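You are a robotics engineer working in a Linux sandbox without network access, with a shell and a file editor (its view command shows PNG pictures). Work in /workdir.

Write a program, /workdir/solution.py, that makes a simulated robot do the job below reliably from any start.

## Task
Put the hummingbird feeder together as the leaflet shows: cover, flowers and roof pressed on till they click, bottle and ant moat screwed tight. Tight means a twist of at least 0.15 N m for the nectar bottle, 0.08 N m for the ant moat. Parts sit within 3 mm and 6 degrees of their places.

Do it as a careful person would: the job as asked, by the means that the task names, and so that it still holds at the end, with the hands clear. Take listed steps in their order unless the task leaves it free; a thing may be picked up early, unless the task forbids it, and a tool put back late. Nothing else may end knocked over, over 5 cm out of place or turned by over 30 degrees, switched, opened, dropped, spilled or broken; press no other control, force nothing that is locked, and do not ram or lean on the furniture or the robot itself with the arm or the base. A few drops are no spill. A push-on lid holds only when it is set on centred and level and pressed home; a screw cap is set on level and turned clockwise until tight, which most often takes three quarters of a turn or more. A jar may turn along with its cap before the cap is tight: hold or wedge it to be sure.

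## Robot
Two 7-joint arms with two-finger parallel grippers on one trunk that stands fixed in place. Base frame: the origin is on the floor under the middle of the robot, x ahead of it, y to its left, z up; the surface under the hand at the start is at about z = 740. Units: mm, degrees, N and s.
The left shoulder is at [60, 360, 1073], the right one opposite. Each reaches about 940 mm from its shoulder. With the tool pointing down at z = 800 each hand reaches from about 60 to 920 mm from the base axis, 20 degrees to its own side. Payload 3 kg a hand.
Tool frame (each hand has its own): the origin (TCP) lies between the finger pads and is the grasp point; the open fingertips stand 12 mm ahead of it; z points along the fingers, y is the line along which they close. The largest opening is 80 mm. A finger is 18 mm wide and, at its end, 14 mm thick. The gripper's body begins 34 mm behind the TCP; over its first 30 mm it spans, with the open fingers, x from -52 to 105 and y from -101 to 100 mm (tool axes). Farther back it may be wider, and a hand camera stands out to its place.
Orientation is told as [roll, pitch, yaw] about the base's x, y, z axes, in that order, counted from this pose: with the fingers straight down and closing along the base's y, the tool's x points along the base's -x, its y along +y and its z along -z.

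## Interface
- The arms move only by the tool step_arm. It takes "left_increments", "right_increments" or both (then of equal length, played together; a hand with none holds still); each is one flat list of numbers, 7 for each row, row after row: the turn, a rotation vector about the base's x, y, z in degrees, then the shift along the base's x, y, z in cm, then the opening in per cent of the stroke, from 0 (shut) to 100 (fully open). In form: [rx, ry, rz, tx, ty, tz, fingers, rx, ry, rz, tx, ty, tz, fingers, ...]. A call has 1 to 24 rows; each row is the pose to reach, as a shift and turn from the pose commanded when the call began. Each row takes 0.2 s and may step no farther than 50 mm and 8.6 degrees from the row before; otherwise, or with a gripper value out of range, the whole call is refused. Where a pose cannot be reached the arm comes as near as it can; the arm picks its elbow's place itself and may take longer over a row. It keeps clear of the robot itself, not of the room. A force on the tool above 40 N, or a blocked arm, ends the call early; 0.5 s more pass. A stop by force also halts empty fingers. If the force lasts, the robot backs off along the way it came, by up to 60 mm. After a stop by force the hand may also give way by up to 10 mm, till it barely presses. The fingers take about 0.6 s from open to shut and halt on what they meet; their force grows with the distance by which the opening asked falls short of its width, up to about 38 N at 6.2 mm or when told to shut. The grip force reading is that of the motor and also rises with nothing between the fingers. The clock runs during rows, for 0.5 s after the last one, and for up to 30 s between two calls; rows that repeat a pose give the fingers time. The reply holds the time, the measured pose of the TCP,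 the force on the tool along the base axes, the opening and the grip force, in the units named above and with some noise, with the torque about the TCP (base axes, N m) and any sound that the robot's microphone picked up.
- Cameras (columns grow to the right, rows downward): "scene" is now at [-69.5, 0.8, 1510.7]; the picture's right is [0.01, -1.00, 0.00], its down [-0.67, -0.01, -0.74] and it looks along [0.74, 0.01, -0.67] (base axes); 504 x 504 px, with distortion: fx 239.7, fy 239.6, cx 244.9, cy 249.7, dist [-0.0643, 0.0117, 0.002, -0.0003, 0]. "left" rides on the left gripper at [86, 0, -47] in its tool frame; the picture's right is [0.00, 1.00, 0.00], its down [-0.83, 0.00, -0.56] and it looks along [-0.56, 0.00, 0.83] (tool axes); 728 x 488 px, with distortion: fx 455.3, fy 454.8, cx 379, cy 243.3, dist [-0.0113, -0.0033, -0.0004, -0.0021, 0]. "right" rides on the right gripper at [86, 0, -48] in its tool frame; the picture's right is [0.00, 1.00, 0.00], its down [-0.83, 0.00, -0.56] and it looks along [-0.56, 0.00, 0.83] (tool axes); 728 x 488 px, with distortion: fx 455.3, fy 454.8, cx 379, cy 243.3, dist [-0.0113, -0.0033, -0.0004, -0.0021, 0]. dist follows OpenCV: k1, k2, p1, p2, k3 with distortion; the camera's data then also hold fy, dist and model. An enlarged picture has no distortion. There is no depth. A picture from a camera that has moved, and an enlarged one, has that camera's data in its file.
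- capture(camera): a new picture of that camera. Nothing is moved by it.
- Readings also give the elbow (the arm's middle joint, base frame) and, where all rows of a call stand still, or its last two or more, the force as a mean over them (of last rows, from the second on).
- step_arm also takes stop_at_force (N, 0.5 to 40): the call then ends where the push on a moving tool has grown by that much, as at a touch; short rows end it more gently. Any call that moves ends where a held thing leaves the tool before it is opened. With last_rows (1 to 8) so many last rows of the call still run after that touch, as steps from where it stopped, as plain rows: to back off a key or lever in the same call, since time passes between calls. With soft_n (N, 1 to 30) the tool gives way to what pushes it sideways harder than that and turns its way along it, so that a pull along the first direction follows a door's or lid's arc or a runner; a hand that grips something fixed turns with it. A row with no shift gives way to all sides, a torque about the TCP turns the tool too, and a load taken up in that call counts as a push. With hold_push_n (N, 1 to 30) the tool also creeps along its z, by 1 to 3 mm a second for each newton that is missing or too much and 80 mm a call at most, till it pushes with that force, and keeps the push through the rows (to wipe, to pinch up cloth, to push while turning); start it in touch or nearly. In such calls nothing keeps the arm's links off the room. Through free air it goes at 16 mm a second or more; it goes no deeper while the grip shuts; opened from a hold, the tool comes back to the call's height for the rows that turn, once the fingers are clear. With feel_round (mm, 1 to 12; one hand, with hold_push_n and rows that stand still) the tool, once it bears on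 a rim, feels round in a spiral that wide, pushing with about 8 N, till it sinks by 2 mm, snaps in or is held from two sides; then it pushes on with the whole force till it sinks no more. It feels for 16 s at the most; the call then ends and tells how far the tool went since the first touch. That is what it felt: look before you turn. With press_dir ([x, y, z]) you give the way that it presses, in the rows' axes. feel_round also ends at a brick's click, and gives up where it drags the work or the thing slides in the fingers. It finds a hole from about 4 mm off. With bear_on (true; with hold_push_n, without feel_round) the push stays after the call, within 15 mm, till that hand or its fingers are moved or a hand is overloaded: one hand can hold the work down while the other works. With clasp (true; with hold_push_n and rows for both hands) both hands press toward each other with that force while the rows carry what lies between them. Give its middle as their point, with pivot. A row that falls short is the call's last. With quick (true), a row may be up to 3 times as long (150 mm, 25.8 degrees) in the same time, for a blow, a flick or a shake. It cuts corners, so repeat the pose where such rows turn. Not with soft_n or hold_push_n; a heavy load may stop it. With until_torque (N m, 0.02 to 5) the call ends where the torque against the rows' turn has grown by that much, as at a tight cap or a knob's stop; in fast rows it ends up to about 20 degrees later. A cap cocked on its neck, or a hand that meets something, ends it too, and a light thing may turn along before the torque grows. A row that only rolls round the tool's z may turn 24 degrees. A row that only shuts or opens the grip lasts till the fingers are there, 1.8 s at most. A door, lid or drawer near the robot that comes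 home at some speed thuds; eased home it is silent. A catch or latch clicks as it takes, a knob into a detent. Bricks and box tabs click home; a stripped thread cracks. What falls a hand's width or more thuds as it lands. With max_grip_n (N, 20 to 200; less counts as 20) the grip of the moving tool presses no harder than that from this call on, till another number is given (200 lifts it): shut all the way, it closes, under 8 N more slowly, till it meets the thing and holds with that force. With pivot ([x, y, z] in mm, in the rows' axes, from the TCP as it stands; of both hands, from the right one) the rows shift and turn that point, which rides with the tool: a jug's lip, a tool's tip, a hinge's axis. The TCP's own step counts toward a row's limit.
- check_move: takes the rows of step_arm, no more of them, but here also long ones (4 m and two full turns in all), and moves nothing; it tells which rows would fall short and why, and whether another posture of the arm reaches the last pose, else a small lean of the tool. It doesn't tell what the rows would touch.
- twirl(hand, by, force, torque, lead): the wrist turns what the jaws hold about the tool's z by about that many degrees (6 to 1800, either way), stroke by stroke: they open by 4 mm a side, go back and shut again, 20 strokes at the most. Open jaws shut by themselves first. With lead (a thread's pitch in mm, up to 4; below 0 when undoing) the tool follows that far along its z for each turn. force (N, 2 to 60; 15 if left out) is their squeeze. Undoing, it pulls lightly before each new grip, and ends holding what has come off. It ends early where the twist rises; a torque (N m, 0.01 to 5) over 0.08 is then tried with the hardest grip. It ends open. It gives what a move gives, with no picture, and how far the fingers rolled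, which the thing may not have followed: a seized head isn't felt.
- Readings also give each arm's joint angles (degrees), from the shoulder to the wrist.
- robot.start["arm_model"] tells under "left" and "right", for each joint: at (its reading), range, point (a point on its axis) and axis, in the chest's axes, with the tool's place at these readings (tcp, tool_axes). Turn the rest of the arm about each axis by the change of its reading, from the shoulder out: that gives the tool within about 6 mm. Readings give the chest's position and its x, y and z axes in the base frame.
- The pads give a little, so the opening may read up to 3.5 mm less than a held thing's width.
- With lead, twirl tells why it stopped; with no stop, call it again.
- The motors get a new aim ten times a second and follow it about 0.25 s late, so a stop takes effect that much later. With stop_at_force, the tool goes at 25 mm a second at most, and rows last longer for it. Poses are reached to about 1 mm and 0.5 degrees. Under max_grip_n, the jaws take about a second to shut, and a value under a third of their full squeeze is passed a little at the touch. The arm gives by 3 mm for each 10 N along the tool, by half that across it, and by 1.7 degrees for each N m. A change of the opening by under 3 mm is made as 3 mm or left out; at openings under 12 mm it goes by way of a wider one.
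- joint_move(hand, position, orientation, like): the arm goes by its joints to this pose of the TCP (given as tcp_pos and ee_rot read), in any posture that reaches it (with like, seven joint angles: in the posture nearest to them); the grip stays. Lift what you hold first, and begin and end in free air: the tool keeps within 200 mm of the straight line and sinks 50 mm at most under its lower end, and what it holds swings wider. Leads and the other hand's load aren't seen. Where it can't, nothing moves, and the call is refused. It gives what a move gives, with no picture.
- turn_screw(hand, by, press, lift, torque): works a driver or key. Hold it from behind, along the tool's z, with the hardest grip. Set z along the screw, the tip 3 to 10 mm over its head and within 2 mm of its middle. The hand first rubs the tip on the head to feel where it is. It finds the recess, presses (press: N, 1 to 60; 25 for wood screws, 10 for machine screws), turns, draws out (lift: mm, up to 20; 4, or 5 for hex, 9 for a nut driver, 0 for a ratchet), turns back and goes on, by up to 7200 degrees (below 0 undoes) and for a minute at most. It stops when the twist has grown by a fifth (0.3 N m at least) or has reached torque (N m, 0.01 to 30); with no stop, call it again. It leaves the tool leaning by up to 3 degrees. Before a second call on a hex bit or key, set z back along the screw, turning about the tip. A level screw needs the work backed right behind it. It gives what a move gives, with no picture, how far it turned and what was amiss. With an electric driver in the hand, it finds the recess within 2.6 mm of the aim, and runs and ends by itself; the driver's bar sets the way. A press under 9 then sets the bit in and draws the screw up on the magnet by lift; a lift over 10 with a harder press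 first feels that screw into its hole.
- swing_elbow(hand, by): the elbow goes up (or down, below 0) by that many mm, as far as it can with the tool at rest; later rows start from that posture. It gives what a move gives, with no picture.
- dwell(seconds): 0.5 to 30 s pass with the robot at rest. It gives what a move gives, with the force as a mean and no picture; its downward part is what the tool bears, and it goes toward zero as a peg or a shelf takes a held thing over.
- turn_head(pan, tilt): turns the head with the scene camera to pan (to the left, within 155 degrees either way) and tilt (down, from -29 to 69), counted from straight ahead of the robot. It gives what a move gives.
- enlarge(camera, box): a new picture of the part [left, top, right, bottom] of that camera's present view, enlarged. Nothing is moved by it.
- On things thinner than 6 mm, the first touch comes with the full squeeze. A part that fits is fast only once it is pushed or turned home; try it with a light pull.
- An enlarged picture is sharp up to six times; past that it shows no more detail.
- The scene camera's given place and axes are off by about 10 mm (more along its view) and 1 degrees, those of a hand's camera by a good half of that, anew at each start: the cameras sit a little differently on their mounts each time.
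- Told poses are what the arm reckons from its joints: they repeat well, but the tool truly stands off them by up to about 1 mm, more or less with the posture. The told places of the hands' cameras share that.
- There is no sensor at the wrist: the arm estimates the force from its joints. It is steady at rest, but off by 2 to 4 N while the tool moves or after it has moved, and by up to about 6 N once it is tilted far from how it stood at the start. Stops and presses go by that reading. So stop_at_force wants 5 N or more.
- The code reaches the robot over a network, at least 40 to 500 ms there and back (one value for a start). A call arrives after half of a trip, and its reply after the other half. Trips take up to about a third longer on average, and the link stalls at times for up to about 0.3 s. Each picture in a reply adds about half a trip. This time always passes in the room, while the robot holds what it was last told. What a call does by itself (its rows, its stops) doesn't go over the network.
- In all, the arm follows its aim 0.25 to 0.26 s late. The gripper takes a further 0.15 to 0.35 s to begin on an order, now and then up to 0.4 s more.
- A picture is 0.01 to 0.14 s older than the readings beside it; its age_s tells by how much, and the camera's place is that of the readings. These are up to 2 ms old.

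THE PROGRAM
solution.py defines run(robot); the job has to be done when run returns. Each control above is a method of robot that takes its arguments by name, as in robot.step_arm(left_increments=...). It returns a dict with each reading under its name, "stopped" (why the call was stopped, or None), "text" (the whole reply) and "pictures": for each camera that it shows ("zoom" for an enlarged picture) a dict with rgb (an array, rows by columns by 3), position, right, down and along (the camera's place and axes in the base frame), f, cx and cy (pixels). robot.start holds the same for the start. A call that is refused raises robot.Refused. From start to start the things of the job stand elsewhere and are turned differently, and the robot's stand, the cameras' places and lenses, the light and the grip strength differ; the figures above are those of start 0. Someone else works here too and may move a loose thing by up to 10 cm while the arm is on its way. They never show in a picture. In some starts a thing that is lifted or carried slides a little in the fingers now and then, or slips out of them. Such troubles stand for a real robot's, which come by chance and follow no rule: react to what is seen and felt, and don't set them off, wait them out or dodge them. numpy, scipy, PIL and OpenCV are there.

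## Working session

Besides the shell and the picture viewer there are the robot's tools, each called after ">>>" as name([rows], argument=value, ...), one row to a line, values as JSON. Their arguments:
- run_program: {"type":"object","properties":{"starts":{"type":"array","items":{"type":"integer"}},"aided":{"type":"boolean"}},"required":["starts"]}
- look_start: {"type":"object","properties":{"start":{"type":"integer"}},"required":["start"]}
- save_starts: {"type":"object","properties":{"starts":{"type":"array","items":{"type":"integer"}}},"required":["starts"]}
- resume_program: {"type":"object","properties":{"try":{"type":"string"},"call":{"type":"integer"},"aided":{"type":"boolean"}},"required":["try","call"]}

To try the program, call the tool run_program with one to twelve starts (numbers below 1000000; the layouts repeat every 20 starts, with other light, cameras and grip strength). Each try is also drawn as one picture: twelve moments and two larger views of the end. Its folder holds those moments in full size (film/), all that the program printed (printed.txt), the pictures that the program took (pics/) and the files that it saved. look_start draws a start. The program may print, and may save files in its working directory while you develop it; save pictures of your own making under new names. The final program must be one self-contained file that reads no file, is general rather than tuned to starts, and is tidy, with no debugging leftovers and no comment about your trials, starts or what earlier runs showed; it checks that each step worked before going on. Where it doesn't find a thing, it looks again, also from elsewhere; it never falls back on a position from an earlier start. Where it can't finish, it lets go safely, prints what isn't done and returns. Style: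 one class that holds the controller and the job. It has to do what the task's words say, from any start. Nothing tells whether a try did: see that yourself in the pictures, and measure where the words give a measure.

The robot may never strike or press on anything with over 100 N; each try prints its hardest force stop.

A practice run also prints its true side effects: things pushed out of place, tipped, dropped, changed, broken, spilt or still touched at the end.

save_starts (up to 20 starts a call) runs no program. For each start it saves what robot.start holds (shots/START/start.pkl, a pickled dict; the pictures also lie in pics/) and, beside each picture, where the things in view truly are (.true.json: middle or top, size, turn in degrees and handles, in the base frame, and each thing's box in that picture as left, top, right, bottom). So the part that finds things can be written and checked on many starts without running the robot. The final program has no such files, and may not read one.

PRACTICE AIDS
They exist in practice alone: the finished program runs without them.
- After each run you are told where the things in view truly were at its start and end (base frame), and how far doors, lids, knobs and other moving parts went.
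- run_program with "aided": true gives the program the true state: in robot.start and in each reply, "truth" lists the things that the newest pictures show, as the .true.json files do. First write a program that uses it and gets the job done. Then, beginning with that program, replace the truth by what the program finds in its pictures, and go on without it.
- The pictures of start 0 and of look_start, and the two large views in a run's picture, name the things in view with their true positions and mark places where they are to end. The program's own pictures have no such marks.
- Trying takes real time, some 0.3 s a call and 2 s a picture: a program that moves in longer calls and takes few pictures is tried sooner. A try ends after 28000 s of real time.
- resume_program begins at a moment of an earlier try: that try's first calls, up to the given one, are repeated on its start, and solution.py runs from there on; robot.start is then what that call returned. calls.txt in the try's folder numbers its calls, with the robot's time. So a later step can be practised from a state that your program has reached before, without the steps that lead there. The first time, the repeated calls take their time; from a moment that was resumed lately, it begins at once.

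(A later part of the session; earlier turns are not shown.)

```bash
cd /workdir; sed -n 305,360p src/e_job.py; cat src/a_geom.py src/b_shapes.py
```

```text
                    other.pose = change @ other.pose
        return found.merit >= SEEN

    def find_feeder(self, kind, view):
        """Make sure of the feeder's place, looking round for it if this view does not show it."""
        if self.locate_feeder(kind, view):
            return True
        for twist in (None, -90, 90):
            view = self.look_at(middle(self.fitted(kind)), 260, twist)
            if self.locate_feeder(kind, view, 120.0):
                return False
        raise RuntimeError("the feeder is not to be seen")

    def locate_held(self, view):
        """Measure how the part sits in the fingers."""
        work, tool = self.work, self.tool()
        swivels = np.linspace(-8, 8, 9) if PARTS[work.kind].rim else [0]
        spins = turns_of(work.shape) if work.kind == "flower" else [0]
        work.merit = -1.0
        for slide, droop in ((2.5, 0), (12, 30)):
            frames = [tool @ pose(turn=(0, pitch, swivel)) @ inverse(self.grip) @ spin(turn) for
                      pitch, swivel, turn in product(range(-droop, droop + 1, 5), swivels, spins)]
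            found = recognise(work.kind, view, frames, disc(slide, 1.25) @ tool[:3, [0, 2, 1]].T,
                              1.25, [1.5, 0.7, 1.5, 0.4, 0.6 + droop / 15, 3], axes=tool, tries=3)
            if found.merit > work.merit + 0.07:
                work.pose, work.merit = found.pose, found.merit
        if work.merit < 0.35:
            raise RuntimeError(f"the {work.kind} is not to be seen in the fingers")
        self.grip = inverse(work.pose) @ tool

    # -- handling

    def seat(self, kind):
        """Where the part belongs."""
        part = PARTS[kind]
        if part.base is None:
            return pose(self.site)
        offset = self.ports[0] if kind == "flower" else 0 * UP
        return self.fitted(part.base).pose @ pose(offset + part.seat * UP)

    def plan_pick(self, things, hands):
        """The cheapest way for one of the hands to take one of the things and set it on."""
        options, best, placings = [], SimpleNamespace(cost=np.inf), {}
        for thing, hand in product(things, hands):
            for grip, cost in grips(thing):
                tool = thing.pose @ grip
                if all(reachable(hand, at) for at in (tool, tool @ rise(-110), rise(120) @ tool)):
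                    cost += abs(twist_of(hand, tool)) / 90 + stretch_of(hand, tool) / 100
                    cost += length(turn_between(self.tool(), tool)) / 60 if hand == self.hand else 3
                    cost += 2 * (tilt_of(thing.pose) > 8 or thing.pose[2, 3] > TABLE + 5.5)
                    cost += 8 * sum(length((tool - miss)[:3, 3]) < 4 and length(turn_between(tool, miss)) < 15
                                    for miss in self.misses)
                    options += [SimpleNamespace(cost=cost + 2 * k, thing=thing, hand=hand, tool=tool,
                                                grip=grip, opening=opening)
                                for k, opening in enumerate(PARTS[thing.kind].openings)]
        points = {id(thing): self.obstacles(thing) for thing in things}
"""Put the hummingbird feeder together with two arms and their hand cameras.

Lengths are in mm and angles in degrees. A pose is a 4 x 4 matrix in the base
frame; a part's own frame has its origin under its foot and z along its axis.
"""
from copy import copy
from itertools import product
from types import SimpleNamespace

import cv2
import numpy as np
from scipy.spatial import cKDTree
from scipy.spatial.transform import Rotation

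# ------------------------------------------------------------------ geometry

UP = np.array([0.0, 0.0, 1.0])
POINT_DOWN = np.diag([-1.0, 1.0, -1.0, 1.0])
TABLE = 740.0
SHOULDER = {"left": np.array([60.0, 360.0, 1073.0]), "right": np.array([60.0, -360.0, 1073.0])}
MIDDLE_TWIST = {"left": -45.0, "right": 45.0}


def pose(place=(0, 0, 0), turn=(0, 0, 0)):
    """The pose with this origin and this rotation vector."""
    result = np.eye(4)
    result[:3, :3] = Rotation.from_rotvec(turn, degrees=True).as_matrix()
    result[:3, 3] = place
    return result


def spin(angle):
    return pose(turn=(0, 0, angle))


def rise(height):
    return pose((0, 0, height))


def tool_pose(place, yaw=0.0, lean=(0, 0, 0)):
    return pose(place, lean) @ spin(yaw) @ POINT_DOWN


def inverse(frame):
    return np.linalg.inv(frame)


def carried(frame, points):
    return np.asarray(points, float) @ frame[:3, :3].T + frame[:3, 3]


def length(vectors):
    return np.linalg.norm(vectors, axis=-1)


def unit(vectors):
    return vectors / np.maximum(length(vectors), 1e-9)[..., None]


def wrapped(angle, period=360.0):
    return (angle + period / 2) % period - period / 2


def bearing(vector):
    return np.degrees(np.arctan2(vector[1], vector[0]))


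def lean_of(axis):
    """The shortest turn that takes the vertical to this axis."""
    return unit(np.cross(UP, axis)) * np.degrees(np.arccos(np.clip(axis[2], -1, 1)))


def tilt_of(frame):
    return np.degrees(np.arccos(np.clip(frame[2, 2], -1, 1)))


def turn_between(first, second):
    return Rotation.from_matrix(second[:3, :3] @ first[:3, :3].T).as_rotvec(degrees=True)


def around(radius, count, height=0.0):
    angles = np.linspace(0, 2 * np.pi, count, endpoint=False)
    return np.c_[radius * np.cos(angles), radius * np.sin(angles), np.full(count, height)]


# -------------------------------------------------------------------- shapes

GRAIN = 4  # cells per mm in the cross-section of a turned solid


def turned(outline, colour, centre=(0, 0, 0)):
    """A solid of revolution from its (radius, height) outline, given anticlockwise."""
    outline = np.array(outline, float)
    section = np.zeros(np.ceil((outline.max(0)[::-1] + 3) * GRAIN).astype(int), np.uint8)
    corners = outline + [0, 1] - [2, 0] * (outline[:, :1] == 0)
    cv2.fillPoly(section, [np.round(corners * GRAIN * 16).astype(np.int32)], 1, shift=4)
    section = cv2.erode(section, np.ones((3, 3), np.uint8)) > 0
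    heart = UP * (outline[:, 1].min() + outline[:, 1].max()) / 2
    return SimpleNamespace(outline=outline, colour=colour, centre=np.array(centre, float),
                           section=section, heart=heart + centre,
                           radius=length(outline - heart[1:]).max())


def tube(inner, outer, bottom, top):
    return [(inner, bottom), (outer, bottom), (outer, top), (inner, top)]


def within(solid, points):
    local = points - solid.centre
    rows, columns = solid.section.shape
    row = np.clip((local[..., 2] + 1) * GRAIN + 0.5, 0, rows - 1).astype(int)
    column = np.minimum(np.hypot(local[..., 0], local[..., 1]) * GRAIN + 0.5, columns - 1)
    return solid.section[row, column.astype(int)]


def panel(low, high, colour=None):
    """A rectangle between two opposite corners, with one side along y; bare edges if no colour."""
    corners = [low, (low[0], high[1], low[2]), high, (high[0], low[1], high[2])]
    return SimpleNamespace(corners=np.array(corners, float), colour=colour)


def spaced(start, end, spacing):
    count = max(1, round(length(end - start) / spacing))
    return start + np.outer((np.arange(count) + 0.5) / count, end - start)


def shape(solids, spacing, panels=(), lines=(), period=None, extras=()):
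    """A thing made of turned solids, panels and straight edges, sampled for matching."""
    edges, tangents, skin, colours = [], [], [], []
    lines = list(lines)
    for solid in solids:
        merged = [other for other in solids if other is not solid and other.colour == solid.colour]
        for (r0, z0), (r1, z1) in zip(solid.outline, np.roll(solid.outline, -1, 0)):
            if r0 > 0:
                ring = around(r0, max(10, int(2 * np.pi * r0 / spacing)), z0)
                for other in merged:
                    for step in (-0.6, 0.6):
                        ring = ring[~within(other, ring + solid.centre + step * UP)]
                edges.append(ring + solid.centre)
                tangents.append(unit(np.cross(UP, ring)))
            bands = round(np.hypot(r1 - r0, z1 - z0) / (2 * spacing) + 0.2) if r0 + r1 else 0
            for share in (np.arange(bands) + 0.5) / max(bands, 1):
                radius, height = r0 + share * (r1 - r0), z0 + share * (z1 - z0)
                ring = around(radius, max(3, int(np.pi * radius / spacing)), height)
                skin.append(ring + solid.centre)
                colours += [solid.colour] * len(ring)
    for flat in panels:
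        lines += zip(flat.corners, np.roll(flat.corners, -1, 0))
        first, second, _, last = flat.corners
        for point in spaced(first, last, 2 * spacing) if flat.colour else ():
            skin.append(spaced(point, point + second - first, 2 * spacing))
            colours += [flat.colour] * len(skin[-1])
    for start, end in lines:
        edges.append(spaced(start, end, min(spacing, length(end - start) / 10)))
        tangents.append(np.tile(unit(end - start), (len(edges[-1]), 1)))
    bulk = np.vstack([*edges, *skin, *extras])
    edges = np.vstack(edges)
    centre = UP * edges[:, 2].max() / 2
    return SimpleNamespace(solids=solids, spacing=spacing, period=period, edges=edges,
                           tangents=np.vstack(tangents), skin=np.vstack(skin), bulk=bulk,
                           colours=np.array(colours), centre=centre, height=bulk[:, 2].max(),
                           radius=length(edges - centre).max(), girth=length(edges[:, :2]).max())


PORTS = around(39.5, 5)
PLATE = turned([(0, 0), (52.5, 0), (52.5, 5.8), (57.5, 5.8), (57.5, 11), (53.7, 14.1), (19.4, 14.1),
                (19.4, 36), (15.8, 36), (14.5, 34.7), (14.5, 15), (0, 15)], "red")
BOSS = [(4.8, 14.1), (9, 14.1), (9, 17), (6, 17), (4.8, 15.8)]
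STEM = [(0, 0), (3.3, 0), (4.5, 1.2), (4.5, 9), (7.8, 9), (10.4, 12), (0, 12)], "yellow"
HEAD = tube(0, 14.2, 12, 19.7), "yellow"
EYE = [(0, 19.7), (5.6, 19.7), (4.9, 22.4), (1.9, 24), (0, 24)], "white"
SPOKES = [carried(spin(72 * k), [(64, side, 5.5), (79.5, side, 5.5)])
          for k in range(5) for side in (-2.8, 2.8)]
SOCKETS = [(-82, 112, 0), (-76, 56, 0), (-82, 0, 0), (-76, -56, 0), (-82, -112, 0)]
TRAY = [panel((-125, -150, 10.5), (125, 150, 10.5)), panel((-121, -146, 11), (121, 146, 11))]
FLOOR = panel((-119, -144, 4), (119, 144, 4), "grey")
SHAPES = {
    "basin": shape([turned([(0, 0), (64, 0), (64, 10.3), (55.6, 10.3), (55.3, 33.7),
                            (53.4, 33.7), (53.4, 4), (0, 4)], "red")], 4),
    "ring": shape([turned([(80.5, 0), (87.7, 0), (87.7, 11), (82.1, 11), (80.5, 9.4)], "black"),
                   turned([(56.9, 0), (62.8, 0), (62.8, 8), (58, 8), (56.9, 6.9)], "black")],
                  5, lines=SPOKES, period=72),
    "cover": shape([PLATE] + [turned(BOSS, "red", port) for port in PORTS], 3, period=72),
    "crown": shape([PLATE] + [turned(outline, colour, port + 8 * UP) for port in PORTS
                              for outline, colour in (HEAD, EYE)], 3, period=72),
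    "flower": shape([turned(*STEM), turned(*EYE)]
                    + [turned(tube(0, 7.35, 12, 19.7), "yellow", petal)
                       for petal in around(7.5, 5)], 1.3, period=72),
    "washer": shape([turned(tube(7.2, 13.56, 0, 5.2), "white")], 1.5),
    "bottle": shape([turned([(0, 0), (13, 0), (13, 22), (27.6, 40.6), (27.6, 126), (25.9, 128),
                             (0, 128)], "teal")], 3),
    "roof": shape([turned([(0, 0), (31.85, 0), (31.85, 12.2), (12.85, 20.2), (12.85, 33.7),
                           (3, 33.7), (3, 46), (0, 46)], "copper")], 2.5),
    "moat": shape([turned([(0, 0), (12, 0), (12, 16), (24.85, 16), (24.85, 40), (21.85, 40),
                           (21.85, 19.5), (4, 19.5), (4, 44), (0, 44)], "red")], 2.5,
                  extras=[around(10, 12, 53), around(5, 8, 62)]),
    "flower tray": shape([turned(tube(5.3, 10.5, 4, 18.6), "brown", socket) for socket in SOCKETS]
                         + [turned(tube(14, 20, 4, 22), "brown", (60, -35, 0)),
                            turned(tube(13, 19, 4, 19), "brown", (0, -105, 0))],
                         4, [*TRAY, FLOOR], period=360),
    "perch tray": shape([], 4, [*TRAY, FLOOR, panel((-95, -110, 12), (-45, -90, 12), "brown"),
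                                panel((-94, 11, 12), (94, 19, 12), "brown"),
                                panel((-94, 71, 12), (94, 79, 12), "brown")], period=360),
    "leaflet": shape([], 8, [panel((0, -211, 0), (132, 211, 266), "grey")], period=120),
}
```

```bash
cd /workdir; cat src/c_vision.py
```

```text
# -------------------------------------------------------------------- vision


def body(kind, frame):
    return SimpleNamespace(kind=kind, shape=SHAPES[kind], pose=frame, merit=0.0, fitted=False)


def middle(thing):
    return carried(thing.pose, thing.shape.centre)


def ramp(values, low, high):
    return np.clip((values - low) / (high - low), 0, 1)


def colour_maps(rgb):
    """For each colour of the kit, how well each pixel agrees with it (0 to 1)."""
    smooth = cv2.GaussianBlur(rgb.astype(np.float32) / 255, (0, 0), 1.0)
    hue, saturation, value = cv2.split(cv2.cvtColor(smooth, cv2.COLOR_RGB2HSV))

    pallor = smooth.min(2)
    contrast = pallor / (cv2.blur(pallor, (81, 81)) + 0.01)

    def near(wanted, width, slope):
        return ramp(abs(wrapped(hue - wanted)), width + slope, width)

    return {
        "red": near(358, 12, 5) * ramp(saturation, 0.35, 0.5),
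        "yellow": near(46, 12, 5) * ramp(saturation, 0.4, 0.55),
        "teal": near(167, 35, 20) * ramp(saturation, 0.08, 0.18),
        "copper": near(20, 7, 6) * ramp(saturation, 0.42, 0.56),
        "brown": near(30, 15, 10) * ramp(saturation, 0.12, 0.25),
        "white": ramp(saturation, 0.5, 0.3) * ramp(contrast, 1.0, 1.2),
        "grey": ramp(saturation - 0.15 * near(230, 50, 30), 0.25, 0.15) * ramp(value, 0.15, 0.28),
        "black": ramp(saturation, 0.4, 0.25) * ramp(value, 0.75, 0.4),
    }


def make_view(picture, mount, tool=None, opening=0.0):
    """A picture made ready for matching; mount corrects the camera's told pose."""
    told = np.eye(4)
    told[:3] = np.column_stack([picture[key] for key in ("right", "down", "along", "position")])
    image = cv2.GaussianBlur(np.sqrt(picture["rgb"].astype(np.float32) / 255), (0, 0), 0.9)
    dx, dy = (cv2.Sobel(image, -1, *order, scale=1 / 8) for order in ((1, 0), (0, 1)))
    direction = np.dstack([(dx * dx - dy * dy).sum(2), 2 * (dx * dy).sum(2)])
    strength = length(direction)[..., None]
    view = SimpleNamespace(
        told=told, camera=told @ mount, tool=tool, image=image, focal=picture["f"],
        centre=np.array([picture["cx"], picture["cy"]]), colours=colour_maps(picture["rgb"]),
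        directions=direction / (strength + 0.015 ** 2), free=np.zeros(image.shape[:2], np.uint8))
    view.free[4:-4, 4:-4] = 1
    for side in (-1, 1) if tool is not None else ():
        for outline in ([(0, 13), (16, 13), (17, -8), (0, -8)],
                        [(2, -8), (17, -8), (30, -26), (30, -40), (2, -40)]):
            corners = [(x, side * (opening / 2 + y - 0.5), z) for y, z in outline for x in (-11, 11)]
            blank(view.free, view, carried(tool, corners))
    return view


def blank(image, view, points):
    """Clear the part of the image that these points span."""
    pixels = np.clip(project(view, points)[0], -9999, 9999)
    cv2.fillConvexPoly(image, cv2.convexHull(pixels.astype(np.int32)), 0)


def project(view, points):
    """The pixels of these points, and how many pixels a mm covers there."""
    local = (points - view.camera[:3, 3]) @ view.camera[:3, :3]
    scale = view.focal / np.maximum(local[..., 2], 1.0)
    return local[..., :2] * scale[..., None] + view.centre, scale


def on_level(view, pixels, height):
    """Where the rays through these pixels meet the level plane at this height."""
    rays = np.c_[(pixels - view.centre) / view.focal, np.ones(len(pixels))] @ view.camera[:3, :3].T
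    eye = view.camera[:3, 3]
    return eye + rays * ((height - eye[2]) / np.minimum(rays[:, 2], -1e-3))[:, None]


def sample(image, pixels, mode=cv2.INTER_LINEAR):
    count = pixels.size // 2
    grid = np.zeros((count // 256 + 1, 256, 2), np.float32)
    grid.reshape(-1, 2)[:count] = np.clip(pixels.reshape(-1, 2), -9999, 9999)
    values = cv2.remap(image, grid, None, mode, borderMode=cv2.BORDER_CONSTANT)
    return values.reshape(-1, *image.shape[2:])[:count].reshape(pixels.shape[:-1] + image.shape[2:])


def hidden(points, eye, things):
    """Which points are screened from the eye by these things."""
    screened = np.zeros(len(points), bool)
    for thing in things:
        back = inverse(thing.pose)
        starts = carried(back, points)
        rays = unit(carried(back, eye) - starts)
        for solid in thing.shape.solids:
            offsets = solid.heart - starts
            nearest = (offsets * rays).sum(1)
            half = np.sqrt(np.maximum(solid.radius ** 2 - length(offsets) ** 2 + nearest ** 2, 0))
            meets = np.flatnonzero((half > 0) & (nearest + half > 0.6) & ~screened)
            if len(meets):
                steps = np.linspace(np.maximum(nearest - half, 0.6)[meets], (nearest + half)[meets],
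                                    int(np.clip(2 * solid.radius, 20, 120)), axis=1)
                path = starts[meets, None] + rays[meets, None] * steps[..., None]
                screened[meets] = within(solid, path).any(1)
    return screened


def contour(thing, view, others=()):
    """The thing's edges and flanks that the camera can see: points and tangents."""
    eye = view.camera[:3, 3]
    points, tangents = [thing.shape.edges], [thing.shape.tangents]
    for solid in thing.shape.solids:
        x, y, z = carried(inverse(thing.pose), eye) - solid.centre
        for (r0, z0), (r1, z1) in zip(solid.outline, np.roll(solid.outline, -1, 0)):
            count = int(np.hypot(r1 - r0, z1 - z0) / thing.shape.spacing)
            if z1 <= z0 or count < 2:
                continue
            cosine = (r0 + (r1 - r0) / (z1 - z0) * (z - z0)) / max(np.hypot(x, y), 1e-6)
            for side in (-1, 1) if abs(cosine) < 1 else ():
                angle = np.arctan2(y, x) + side * np.arccos(cosine)
                ends = [(r * np.cos(angle), r * np.sin(angle), h) for r, h in ((r0, z0), (r1, z1))]
                points.append(np.linspace(*ends, count + 2)[1:-1] + solid.centre)
                tangents.append(np.tile(unit(np.subtract(*ends)), (count, 1)))
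    points = carried(thing.pose, np.vstack(points))
    seen = ~hidden(points, eye, [thing, *others])
    return points[seen], np.vstack(tangents)[seen] @ thing.pose[:3, :3].T


def skin(thing, view, others=()):
    """Points of the thing's surface that the camera can see, and their colours."""
    points = carried(thing.pose, thing.shape.skin)
    seen = ~hidden(points, view.camera[:3, 3], [thing, *others])
    return points[seen], thing.shape.colours[seen]


def normals_of(view, points, tangents):
    along = unit(project(view, points + 0.1 * tangents)[0] - project(view, points)[0])
    return np.stack([along[..., 1], -along[..., 0]], -1)


def match_edges(view, points, tangents, reach):
    """For each contour point, the offset across it to the picture's edge, and a weight."""
    pixels, scale = project(view, points)
    normals = normals_of(view, points, tangents)
    window = np.maximum(reach * scale, 2.0)
    steps = np.linspace(-1.2, 1.2, 37)
    across = pixels[:, None] + normals[:, None] * np.outer(window, steps)[..., None]
    beside = normals[:, None, ::-1] * [-1.2, 1.2]
    profile = sum(sample(view.image, across + k * beside) for k in (-1, 0, 1)) / 3
    slope = length(profile[:, 2:] - profile[:, :-2]) / (window * (steps[2] - steps[0]))[:, None]
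    peaks = (slope[:, 1:-1] >= slope[:, 2:]) & (slope[:, 1:-1] > slope[:, :-2])
    best = (peaks * slope[:, 1:-1] * np.exp(-steps[2:-2] ** 2)).argmax(1)
    rows = np.arange(len(points))
    before, peak, after = (slope[rows, best + k] for k in range(3))
    shift = np.clip(0.5 * (before - after) / (before - 2 * peak + after - 1e-9), -1, 1)
    offsets = (steps[best + 2] + shift * (steps[1] - steps[0])) * window
    found = pixels + normals * offsets[:, None]
    doubled = np.c_[normals[:, 0] ** 2 - normals[:, 1] ** 2, 2 * normals.prod(1)]
    aligned = (unit(sample(view.directions, found)) * doubled).sum(1)
    free = sample(view.free, pixels, cv2.INTER_NEAREST) * sample(view.free, found, cv2.INTER_NEAREST)
    weights = peaks[rows, best] * ramp(peak, 0.003, 0.025) * ramp(aligned, 0.3, 0.8) * free
    return SimpleNamespace(points=points, pixels=pixels, scale=scale, normals=normals,
                           offsets=offsets, weights=weights, free=free > 0)


def fit(thing, views, slack, others=(), axes=None, reach=2.5, shifts=None):
    """Lay the thing's contour on the edges in the views.

    slack is how far it may be from its present pose: three shifts and three turns, about its
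    middle or in the given frame. Given the shifts at which each view shows the thing, the camera's pose on its
    hand is adjusted to explain them, and that correction is returned.
    """
    axes, centre = (np.eye(3), middle(thing)) if axes is None else (axes[:3, :3], axes[:3, 3])
    mount_slack = np.array([4, 4, 7, 0.7, 0.7, 0.7]) * (1e-4 if shifts is None else 1)
    spread = np.r_[slack, mount_slack, [0.3] * 3 * len(views)]
    start, cameras = thing.pose, [view.camera for view in views]
    state = np.zeros(len(spread))
    state[12:] = 0 if shifts is None else np.ravel(shifts)
    for window in reach * np.array([1, 0.7, 0.5, 0.35, 0.25, 0.2, 0.2]):
        matrix, vector = np.diag(spread ** -2.0), -state / spread ** 2
        for k, view in enumerate(views):
            points, tangents = contour(thing, view, others)
            if len(points) < 8:
                continue
            own = slice(12 + 3 * k, 15 + 3 * k)
            found = match_edges(view, points + state[own], tangents, window)
            turn, eye = view.camera[:3, :3], view.camera[:3, 3]
            depthwise = -((found.pixels - view.centre) * found.normals).sum(1) / view.focal
            pull = np.c_[found.normals, depthwise] @ turn.T
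            rows = np.zeros((len(points), len(state)))
            rows[:, :3], rows[:, own], rows[:, 6:9] = pull @ axes, pull, -pull @ turn
            rows[:, 3:6] = np.radians(np.cross(points - centre - axes @ state[:3], pull)) @ axes
            rows[:, 9:12] = -np.radians(np.cross(points - eye, pull)) @ turn
            rows *= found.scale[:, None]
            tolerance = np.maximum(0.4 * window * found.scale, 0.6)
            weights = found.weights / (1 + (found.offsets / tolerance) ** 2)
            weights *= min(1, 60 / max(found.weights.sum(), 1)) / 0.5 ** 2
            matrix += rows.T @ (rows * weights[:, None])
            vector += rows.T @ (weights * found.offsets)
        state += np.linalg.solve(matrix, vector)
        thing.pose = pose(centre + axes @ state[:3], axes @ state[3:6]) @ pose(-centre) @ start
        for view, camera in zip(views, cameras):
            view.camera = camera @ pose(state[6:9], state[9:12])
    return pose(state[6:9], state[9:12])


def merit(thing, view, others=()):
    """How well the view bears the thing out by its edges and colours, from 0 to 1."""
    points, tangents = contour(thing, view, others)
    spots, colours = skin(thing, view, others)
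    if len(points) < 8 or len(spots) < 4:
        return 0.0
    found = match_edges(view, points, tangents, 0.6)
    pixels = project(view, spots)[0]
    free = sample(view.free, pixels, cv2.INTER_NEAREST) > 0
    close = ramp(abs(found.offsets) / np.maximum(0.5 * found.scale, 1.2), 1.5, 0.7)
    matching = sum((sample(view.colours[name], pixels) * (colours == name))[free].sum()
                   for name in set(colours))
    borne_out = (np.sqrt(found.weights) * close).sum() / (found.free.sum() + 0.02 * len(points) + 3)
    return borne_out * np.sqrt(matching / (free.sum() + 1))


def exposure(thing, view, others=()):
    """The share of the thing's contour that is in the picture and not behind others."""
    points = contour(thing, view)[0]
    free = sample(view.free, project(view, points)[0], cv2.INTER_NEAREST) > 0
    return np.sum(~hidden(points[free], view.camera[:3, 3], others)) / max(len(points), 1)


def distinct(thing, view, others):
    """Whether the thing is neither mostly behind others nor a mere patch of something yellow."""
    halo = project(view, middle(thing) + around(1.7 * thing.shape.radius, 24))[0]
    return (exposure(thing, view, others) > 0.4 * exposure(thing, view)
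            and sample(view.colours["yellow"], halo).mean() < 0.6)


def resting(kind, tilt, heading, level):
    """The pose of a part that rests on this level, tipped by tilt, its middle over the origin."""
    frame = spin(heading) @ pose(turn=(0, -tilt, 0))
    frame[:2, 3] = -carried(frame, SHAPES[kind].centre)[:2]
    frame[2, 3] = level - carried(frame, SHAPES[kind].edges)[:, 2].min()
    return frame


def turns_of(model):
    """Turns about the shape's own axis that cover the ways it can look."""
    step = np.clip(200 / model.radius, 4, 18)
    return np.arange(-model.period / 2, model.period / 2, step) if model.period else [0]


def rests(kind, level, tilts):
    """The ways in which a part can rest on a level with these tilts."""
    model = SHAPES[kind]
    headings = {True: turns_of(model), False: np.arange(0, 360, min(15, 600 / model.radius))}
    return [resting(kind, tilt, heading, level) for tilt in tilts
            for heading in headings[tilt % 180 == 0]]


def disc(radius, step):
    line = step * np.arange(-(radius // step), radius // step + 1)
    grid = np.stack(np.meshgrid(line, line, [0.0]), -1).reshape(-1, 3)
    return grid[length(grid) <= radius]


def thinned(count, most):
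    return np.unique(np.linspace(0, count - 1, min(count, most)).astype(int))


def scan(kind, view, frames, shifts, step, others=()):
    """Try each frame at each shift; gives scores by frame and shift."""
    anchor = shifts.mean(0)
    blur = max(0.4 * step * project(view, frames[0][:3, 3] + anchor)[1], 0.6)
    field = cv2.GaussianBlur(view.directions * view.free[..., None], (0, 0), blur)
    field *= 1 / max(np.percentile(length(field[::3, ::3]), 99), 0.1)
    scores = np.zeros((len(frames), len(shifts)))
    for score, frame in zip(scores, frames):
        thing = body(kind, pose(anchor) @ frame)
        points, tangents = contour(thing, view, others)
        spots, colours = skin(thing, view, others)
        if len(points) < 8 or len(spots) < 4:
            continue
        tint, seen = 0.0, 4.0
        for k in thinned(len(spots), 36):
            pixels = project(view, spots[k] - anchor + shifts)[0][None]
            free = sample(view.free, pixels, cv2.INTER_NEAREST)[0]
            tint, seen = tint + free * sample(view.colours[colours[k]], pixels)[0], seen + free
        tint /= seen
        likely = np.argsort(-tint)[:max(150, 9000 // len(frames))]
        likely = likely[tint[likely] >= 0.4 * tint.max()]
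        chosen = thinned(len(points), 180)
        moved = points[chosen, None] - anchor + shifts[likely]
        normals = normals_of(view, moved, tangents[chosen, None])
        pixels = project(view, moved)[0]
        doubled = np.stack([normals[..., 0] ** 2 - normals[..., 1] ** 2, 2 * normals.prod(-1)], -1)
        seen = sample(view.free, pixels, cv2.INTER_NEAREST).sum(0) + 0.15 * len(chosen)
        score[likely] = (sample(field, pixels) * doubled).sum((0, 2)) / seen * (0.3 + tint[likely])
    return scores


def recognise(kind, view, frames, shifts, step, slack, others=(), axes=None, tries=4):
    """The best fit to the view that grows out of the most promising frames and shifts."""
    scores = scan(kind, view, frames, shifts, step, others)
    best = None
    for k in np.argsort(-scores.max(1))[:tries]:
        thing = body(kind, pose(shifts[scores[k].argmax()]) @ frames[k])
        fit(thing, [view], slack, others, axes, reach=1.2 * step)
        thing.merit = merit(thing, view, others)
        if best is None or thing.merit > best.merit:
            best = thing
    return best


def peaks(scores, places, apart, count):
    """The best places that lie this far apart."""
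    scores, found = scores.copy(), []
    while len(found) < count and scores.max() > 0:
        found.append(places[scores.argmax()])
        scores[length(places - found[-1]) < apart] = 0
    return found


def candidates(kind, view, level, tilts, count, others):
    """The likeliest poses of this kind of thing anywhere in the view."""
    model = SHAPES[kind]
    step = np.clip(model.radius / 12, 3, 9)
    grid = np.stack(np.meshgrid(np.arange(200, 1050, step), np.arange(-650, 900, step), [0.0]), -1)
    grid = grid[sample(view.free, project(view, grid + level * UP)[0], cv2.INTER_NEAREST) > 0]
    if not len(grid):
        return []
    frames = rests(kind, level, tilts[:1]) + rests(kind, level, tilts[1:2])[::3]
    unexplained = copy(view)
    unexplained.colours = {name: image.copy() for name, image in view.colours.items()}
    for other in others:
        if other.kind not in FURNISHINGS and exposure(other, view):
            blank(unexplained.colours[other.shape.colours[0]], view, carried(other.pose, other.shape.bulk))
    scores = scan(kind, unexplained, frames, grid, step).max(0)
    return [recognise(kind, view, rests(kind, level, tilts), place + disc(3 * step, step / 2),
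                      step / 2, resting_slack(kind), others, tries=3)
            for place in peaks(scores, grid, min(model.radius, 60), count)]


def resting_slack(kind):
    return [9, 9, 0.1, 0.01, 0.01, 5] if kind in FURNISHINGS else [6, 6, 4, 3, 3, 10]


def uprighted(frame):
    return pose(frame[:3, 3], -lean_of(frame[:3, 2])) @ pose(-frame[:3, 3]) @ frame
```

```bash
cd /workdir; cat src/d_plan.py; cat dev/build.sh; cat dev/debug.py; cat dev/rp.py; cat dev/sub.py
```

```text
# ------------------------------------------------------------------ planning


def facts(**values):
    defaults = dict(base=None, seat=0.0, rim=0.0, depths=(0,), tilts=(0,), stand=4.0, count=1,
                    squeeze=0.0, push=0.0)
    return SimpleNamespace(**{**defaults, **values})


# base, seat: the part that it goes on, and its height on that part when home.
# entry, touch: its heights over the seat where it can first be hit, and where it comes to rest.
# grip, rim, depths: where the pads take it. width, openings, squeeze: the jaws' gaps for that.
# tilts, stand: how it can lie, and about how far over the table. push: the force to fit it with.
PARTS = {
    "basin": facts(entry=12, touch=0, grip=28, rim=54.4, width=2.2, openings=(26,), stand=0),
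    "ring": facts(base="basin", seat=10.5, entry=23.5, touch=0, grip=13, rim=85, depths=(0, 3),
                  width=6.8, openings=(13.5,), stand=9),
    "cover": facts(base="basin", seat=28, entry=6, touch=1.3, grip=27, depths=(2.5,), width=38.8,
                   openings=(56,), push=29),
    "bottle": facts(base="crown", seat=19, entry=17, touch=9, grip=110, depths=(3,), width=55.2,
                    openings=(74,), tilts=(0, 90), push=28),
    "roof": facts(base="bottle", seat=118, entry=10, touch=1.3, grip=28, depths=(5.5,), width=25.7,
                  openings=(44,), tilts=(0, 130), push=29),
    "moat": facts(base="roof", seat=34, entry=12, touch=3, grip=28, depths=(8,), width=49.7,
                  openings=(66,), tilts=(0, 51, 90), push=12),
    "washer": facts(base="crown", seat=14.5, entry=26, touch=19, grip=14.5, width=23.5,
                    openings=(42,), squeeze=23.5, stand=9),
    "flower": facts(base="cover", seat=8, entry=9, touch=1, grip=15.4, depths=(4, 6, 8, 10),
                    width=28.6, openings=(40, 35), tilts=(0, 49, 90, 155), count=5, push=27),
}
FURNISHINGS = {"leaflet": facts(stand=0), "flower tray": facts(), "perch tray": facts()}
THINGS = {**PARTS, **FURNISHINGS}
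STROKE = 252.0  # three and a half fifths of a turn, so that a feeder turning along shows it


def nearer_hand(place):
    return min(SHOULDER, key=lambda hand: length(place - SHOULDER[hand]))


def easy_yaw(hand, place):
    """The yaw at which the wrist is in the middle of its travel."""
    return bearing(place - SHOULDER[hand]) + MIDDLE_TWIST[hand]


def wrist_of(tool):
    return carried(tool, (0, 0, -210))


def slant_of(tool):
    return tilt_of(tool @ POINT_DOWN)


def twist_of(hand, tool):
    yaw = bearing(uprighted(tool @ POINT_DOWN)[:3, 0])
    return wrapped(yaw - easy_yaw(hand, wrist_of(tool)))


def stretch_of(hand, tool):
    x, y, z = (wrist_of(tool) - SHOULDER[hand]) @ tool[:3, :3]
    return np.hypot(z, np.hypot(x, y) - 88)


def reachable(hand, tool):
    slant = slant_of(tool)
    return slant < 52 and 275 < stretch_of(hand, tool) < 700 and abs(twist_of(hand, tool)) < 135 - slant


def glide(hand, start, end, step=45.0):
    """Eased poses from start to end, turning the way that the wrist can go."""
    first, last = (np.r_[tool[:3, 3], lean_of(-tool[:3, 2]),
                         easy_yaw(hand, wrist_of(tool)) + twist_of(hand, tool)]
                   for tool in (start, end))
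    change = last - first
    rows = max(length(change[:3]) / step, (length(change[3:6]) + abs(change[6])) / 8)
    if length(change) < 0.05:
        return []
    shares = np.cumsum([1, 1] if rows < 1 else [0.3, 0.7, *[1] * int(rows - 1), 0.7, 0.3])
    return [tool_pose(values[:3], values[6], values[3:6])
            for values in first + np.outer(shares / shares[-1], change)]


def hand_boxes(opening, load=None):
    """Boxes in the tool frame round the hand, its cameras, its fingers and what it holds."""
    boxes = [((-32, -103, -115), (32, 103, -34)), ((-53, -50, -88), (-28, 50, -46)),
             ((30, -20, -102), (112, 20, -46)), ((-46, -46, -160), (46, 90, -108)),
             ((-110, -110, -320), (110, 110, -150))]
    for x, inner, outer, back, front in ((9, 0, 14.5, -7, 12.5), (10, 3, 21, -16, -7),
                                         (11, 3, 28, -34, -16)):
        boxes += [((-x, side * (opening / 2 + inner), back), (x, side * (opening / 2 + outer), front))
                  for side in (-1, 1)]
    if load is not None:
        boxes.append((load.min(0), load.max(0)))
    boxes = np.array(boxes, float)
    return boxes.mean(1), abs(boxes[:, 1] - boxes[:, 0]) / 2


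def clearance(tool, boxes, points, most=30.0):
    """The least gap from the boxes to these points and to the table, told up to most."""
    centres, halves = boxes
    lowest = tool[2, 3] + (centres @ tool[2, :3] - halves @ abs(tool[2, :3])).min()
    local = (points[points[:, 2] > lowest - most] - tool[:3, 3]) @ tool[:3, :3]
    excess = abs(local[length(local[:, :2]) < 260, None] - centres) - halves
    gaps = length(np.maximum(excess, 0)) + np.minimum(excess.max(2), 0)
    return min(gaps.min(initial=most), lowest - TABLE)


def tightness(gap):
    """The cost of working with so little room."""
    return np.inf if gap < -6 else 0.4 * max(5 - gap, 0) ** 2 + 20 * max(-gap, 0)


def grips(thing):
    """The tool's poses in the part's frame for taking hold of it, each with a cost."""
    part = PARTS[thing.kind]
    if tilt_of(thing.pose) < 8:
        angles, pitches = np.arange(0, 360, 9 if part.rim else 18), [0]
    else:
        skews = np.add.outer([0, 180], [0, -12, 12, -24, 24]).ravel()
        angles, pitches = bearing(thing.pose[2]) + skews, range(-174, 180, 6)
    for angle, pitch, depth, side in product(angles, pitches, part.depths, {part.rim, -part.rim}):
        grip = spin(angle) @ pose((0, side, part.grip), (0, pitch, 0)) @ rise(depth) @ POINT_DOWN
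        slant = slant_of(thing.pose @ grip)
        across_petals = thing.kind == "flower" and abs(wrapped(angle, 36)) < 9
        if slant < 50:
            yield grip, (0.7 * (depth - part.depths[0]) + (slant ** 2 + pitch ** 2) / 250
                         + 1.5 * across_petals)


def placing(hand, kind, grip, seat, points, near=None):
    """The best turn about the seat's axis for setting a part on with this grip, and its cost."""
    part = PARTS[kind]
    boxes = hand_boxes(part.width + 9)
    wanted = STROKE / 2 + 4 if kind in ("bottle", "moat") else 0
    choices = []
    for turn in range(0, 360, 6):
        tool = seat @ spin(turn) @ rise(part.touch + 2) @ grip
        if reachable(hand, tool) and reachable(hand, rise(part.entry + 50) @ tool):
            cost = abs(twist_of(hand, tool) - wanted) / (10 if wanted else 100)
            choices.append((cost + (0 if near is None else length(turn_between(near, tool)) / 30),
                            turn, tool))
    best = SimpleNamespace(cost=np.inf)
    for cost, turn, tool in sorted(choices, key=lambda choice: choice[0]):
        if cost < best.cost:
            cost += tightness(clearance(tool, boxes, points, 5))
        if cost < best.cost:
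            best = SimpleNamespace(cost=cost, tool=seat @ spin(turn) @ grip)
    return best


#!/bin/bash
cd /workdir; cat src/[a-e]_*.py > solution.py
[ "$1" = final ] || cat dev/debug.py >> solution.py
python3 -c "
import ast;ast.parse(open('/workdir/solution.py').read())"; wc -l solution.py


# ---- development logging
import time as _time, pickle as _pickle, traceback as _tb, functools as _ft, os as _os
np.set_printoptions(suppress=True, linewidth=220, precision=1)
_LOG = open('log.txt', 'w'); _S = SimpleNamespace(job=None, n=0, calls=0, view=None, depth=0, truth=[], t0=_time.process_time())
_os.makedirs('v', exist_ok=True)
_NAME = {'basin': 'feeder basin', 'ring': 'perch ring', 'washer': 'neck washer', 'cover': 'feeder cover', 'crown': 'feeder cover', 'flower': 'feeder flower', 'bottle': 'nectar bottle', 'roof': 'copper roof', 'moat': 'ant moat'}
_H = {'basin': 34, 'ring': 11, 'washer': 5, 'cover': 36, 'crown': 36, 'flower': 24, 'bottle': 128, 'roof': 46, 'moat': 62}
def _log(*a):
    print('%6.1f c%d' % (_S.job.readings['time'], _S.calls), ' ' * _S.depth, *a, file=_LOG, flush=True)
def _desc(t):
    s = '%s %s T%.1f y%.0f m%.2f' % (t.kind, t.pose[:3, 3], tilt_of(t.pose), bearing(t.pose[:3, 0]), t.merit)
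    c = [o for o in _S.truth if o['name'] == _NAME.get(t.kind)]
    if c:
        p = carried(t.pose, UP * _H[t.kind] / 2); o = min(c, key=lambda o: length(p - o['centre']))
        s += ' ERR %s trueT%d y%d' % (p - o['centre'], o['tilt'], o['yaw'])
    return s
def _flush():
    if _S.view is None: return
    v, rgb, n = _S.view; _S.view = None
    im = rgb.copy(); im[v.free == 0] //= 2
    for t in _S.job.things:
        px = project(v, middle(t))[0]
        if not (-300 < px[0] < 1000 and -300 < px[1] < 800): continue
        for x, y in project(v, contour(t, v, _S.job.around_of(t) if t.kind in PARTS else [])[0])[0]:
            if 0 < x < 728 and 0 < y < 488: cv2.circle(im, (int(x * 8), int(y * 8)), 5, (0, 255, 0) if t is not _S.job.work else (0, 255, 255), -1, cv2.LINE_AA, 3)
    cv2.putText(im, str(n), (5, 22), 0, .8, (255, 255, 255), 2)
    cv2.imwrite('v/%03d.jpg' % n, im[..., ::-1], [1, 88])
def _state(j):
    cp = lambda t: dict(kind=t.kind, pose=t.pose.copy(), fitted=t.fitted, merit=t.merit, work=t is j.work)
    return dict(things=[cp(t) for t in j.things], **{k: _pickle.loads(_pickle.dumps(v)) for k, v in vars(j).items() if k not in ('robot', 'readings', 'things', 'work')})
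_call = FeederAssembly.call
def _call2(self, control, **kw):
    _flush()
    r = _call(self, control, **kw); _S.calls += 1; h = self.hand
    t = r.get('truth')
    if t and control == 'enlarge': _S.truth = t['things'] if isinstance(t, dict) else t
    _S.reply = r
    if control == 'step_arm':
        o = {k: v for k, v in kw.items() if 'incr' not in k}
        extra = [l[:260] for l in r['text'].split('\n') if not l.startswith(('left_', 'right_', 'time', 'chest', 'head', 'left joints', 'right joints', 'stops so', 'truth'))]
        if o or extra or len(kw[h + '_increments']) == 7:
            _log('ARM', h, o, r[h + '_tcp_pos'], r[h + '_ee_rot'], 'F', r[h + '_wrist_force'], 'M', r[h + '_moment'], 'w', r[h + '_grip_width'], [e.replace('the force on the tool changed by as much as was asked; the commanded pose now lies on the row\'s line, as far along as the tool got', 'touch') for e in extra])
        j = r[h + '_joint angles']
        if abs(j[6] + 45) > 152 or abs(j[4]) > 150 or j[5] < -20 or j[5] > 168 or j[3] > 168: _log('JOINTS', j)
    return r
FeederAssembly.call = _call2
_look = FeederAssembly.look
def _look2(self):
    v = _look(self); _S.n += 1; pic = _S.reply['pictures']['zoom']
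    _S.view = v, pic['rgb'], _S.n
    _pickle.dump(dict(pic={**pic, 'rgb': cv2.imencode('.png', pic['rgb'])[1]}, tool=self.tool(), width=self.readings[self.hand + '_grip_width'], truth=_S.truth, state=_state(self)), open('v/%03d.pkl' % _S.n, 'wb'))
    _log('LOOK', _S.n, self.hand, self.tool()[:3, 3], 'tw%.0f sl%.0f' % (twist_of(self.hand, self.tool()), slant_of(self.tool())), 'j7', self.readings[self.hand + '_joint angles'][6], 'cpu%.0f' % (_time.process_time() - _S.t0))
    return v
FeederAssembly.look = _look2
def _wrap(name, after=None, before=None):
    f = getattr(FeederAssembly, name)
    def g(self, *a, **k):
        if before: before(self, *a)
        _S.depth += 1
        try: r = f(self, *a, **k)
        except Exception as e:
            if not getattr(e, 'logged', 0): _log('RAISE', name, repr(e)); e.logged = 1
            if not isinstance(e, RuntimeError): _tb.print_exc(file=_LOG)
            raise
        finally: _S.depth -= 1
        if after: after(self, r, *a)
        return r
    setattr(FeederAssembly, name, g)
def _step(s, step, *a):
    _log('=====', step.__name__, *a); _pickle.dump(_state(s), open('v/state_c%d.pkl' % _S.calls, 'wb'))
_wrap('carry_out', before=_step)
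_wrap('observe', lambda s, r, t, *a: _log('observe', r, _desc(t)))
_wrap('discover', lambda s, r, *a: [_log('new', _desc(t)) for t in s.things if id(t) not in _S.old], lambda s, *a: setattr(_S, 'old', [id(t) for t in s.things]))
_wrap('calibrate', lambda s, r, t: _log('mount', s.mounts[s.hand][:3, 3], _desc(t)))
_wrap('locate_feeder', lambda s, r, k, *a: _log('feeder', r, _desc(s.fitted(k)), 'merit %.2f' % _S.last.merit))
_wrap('locate_held', lambda s, r, *a: _log('held', _desc(s.work), 'change', (_S.g @ inverse(s.grip))[:3, 3], turn_between(np.eye(4), _S.g @ inverse(s.grip))), lambda s, *a: setattr(_S, 'g', s.grip) or setattr(_S, 'g', s.grip))
_wrap('plan_pick', lambda s, r, *a: _log('plan', r.hand, _desc(r.thing), 'cost%.1f open%.0f slant%.0f pitch%.0f gz%.1f tw%.0f' % (r.cost, r.opening, slant_of(r.tool), slant_of(r.grip), r.grip[2, 3], twist_of(r.hand, r.tool))))
_wrap('inspect', lambda s, r, *a: _log('inspect z%.1f' % r, _desc(_S.last)))
_wrap('free_spot', lambda s, r, *a: _log('site', r))
_wrap('forget', lambda s, r, t: _log('FORGET', _desc(t)))
_wrap('deliver', lambda s, r, *a: _log('delivered', _desc(s.work), 'over seat', (s.work.pose - s.seat(s.work.kind))[:3, 3]))
for _n in ('fetch', 'put_down', 'recover', 'search', 'click', 'move'): _wrap(_n)
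_recognise = recognise
def recognise(*a, **k):
    _S.last = _recognise(*a, **k); return _S.last
def run(robot):
    j = _S.job = FeederAssembly(robot)
    try: RESUME
    except NameError: j.run()
    else:
        st = RESUME
        for k, v in st.items():
            if k != 'things': setattr(j, k, v)
        for d in st['things']:
            t = body(d['kind'], d['pose']); t.fitted = d['fitted']; j.things.append(t)
        resume(j)
    finally: _flush()
import pickle, glob, sys, time, os
for _f in sorted(glob.glob('/workdir/src/[a-e]_*.py')): exec(compile(open(_f).read(), _f, 'exec'))
np.set_printoptions(suppress=True, linewidth=220, precision=1)
NAME = {'basin': 'feeder basin', 'ring': 'perch ring', 'washer': 'neck washer', 'cover': 'feeder cover', 'crown': 'feeder cover', 'flower': 'feeder flower', 'bottle': 'nectar bottle', 'roof': 'copper roof', 'moat': 'ant moat', 'flower tray': 'flower tray', 'perch tray': 'perch tray', 'leaflet': 'feeder leaflet'}
HH = {'basin': 34, 'ring': 11, 'washer': 5, 'cover': 36, 'crown': 36, 'flower': 24, 'bottle': 128, 'roof': 46, 'moat': 62, 'flower tray': 22, 'perch tray': 16, 'leaflet': 266}
def rdir(run): return glob.glob('/workdir/runs/%s' % run.replace('_', '_start', 1) if 'start' not in run else run)[0]
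def load(run, n):
    d = pickle.load(open('%s/v/%03d.pkl' % (rdir(run), n), 'rb')); d['pic']['rgb'] = cv2.imdecode(d['pic']['rgb'], 1); return d
def job(run, n):
    d = load(run, n); st = d['state']; j = FeederAssembly.__new__(FeederAssembly); j.work = None; j.things = []
    for k, v in st.items():
        if k != 'things': setattr(j, k, v)
    for e in st['things']:
        t = body(e['kind'], e['pose']); t.fitted = e['fitted']; t.merit = e['merit']; j.things.append(t)
        if e['work']: j.work = t
    if not hasattr(j, 'wanted'): j.wanted = {k: t.count for k, t in THINGS.items()}; j.misses = []
    j.tool = lambda hand=None: d['tool']
    j.readings = {j.hand + '_grip_width': d['width']}
    v = make_view(d['pic'], j.mounts.get(j.hand, np.eye(4)), d['tool'], d['width']); v.rgb = d['pic']['rgb']; v.truth = d['truth']
    return j, v
def err(t, truth):
    c = [o for o in truth if o['name'] == NAME.get(t.kind)]
    if not c: return None, None
    p = carried(t.pose, UP * HH[t.kind] / 2 + (66 * (t.kind == 'leaflet'), 0, 0)); o = min(c, key=lambda o: length(p - o['centre']))
    return p - o['centre'], o
def desc(t, truth=()):
    s = '%s %s T%.1f y%.0f m%.2f' % (t.kind, t.pose[:3, 3], tilt_of(t.pose), bearing(t.pose[:3, 0]), t.merit)
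    e, o = err(t, truth)
    return s + (' ERR %s trueT%d y%d' % (e, o['tilt'], o['yaw']) if o else '')
def draw(v, things, label=''):
    im = v.rgb.copy(); im[v.free == 0] //= 2
    for t in things:
        for x, y in project(v, contour(t, v)[0])[0]:
            if 0 < x < 728 and 0 < y < 488: cv2.circle(im, (int(x * 8), int(y * 8)), 7, (0, 255, 0), -1, cv2.LINE_AA, 3)
    cv2.putText(im, label, (5, 22), 0, .7, (255, 255, 255), 2)
    return im
def sheet(ims, cols=2, sc=1.0):
    ims = [cv2.resize(i, None, fx=sc, fy=sc, interpolation=cv2.INTER_AREA) for i in ims]
    ims += [0 * ims[0]] * (-len(ims) % cols)
    cv2.imwrite('/workdir/pics/a.png', np.vstack([np.hstack(ims[k:k + cols]) for k in range(0, len(ims), cols)])[..., ::-1])
def looks(run, key):
    """numbers of the LOOKs that are followed by a log line containing key"""
    out, n = [], None
    for l in open(rdir(run) + '/log.txt'):
        if ' LOOK ' in l: n = int(l.split('LOOK')[1].split()[0])
        elif key in l and n not in out: out.append(n)
    return out
def sub(p, pairs):
    s=open('/workdir/'+p).read()
    for a,b in pairs:
        assert s.count(a)==1,(p,a,s.count(a))
        s=s.replace(a,b)
    open('/workdir/'+p,'w').write(s)
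```

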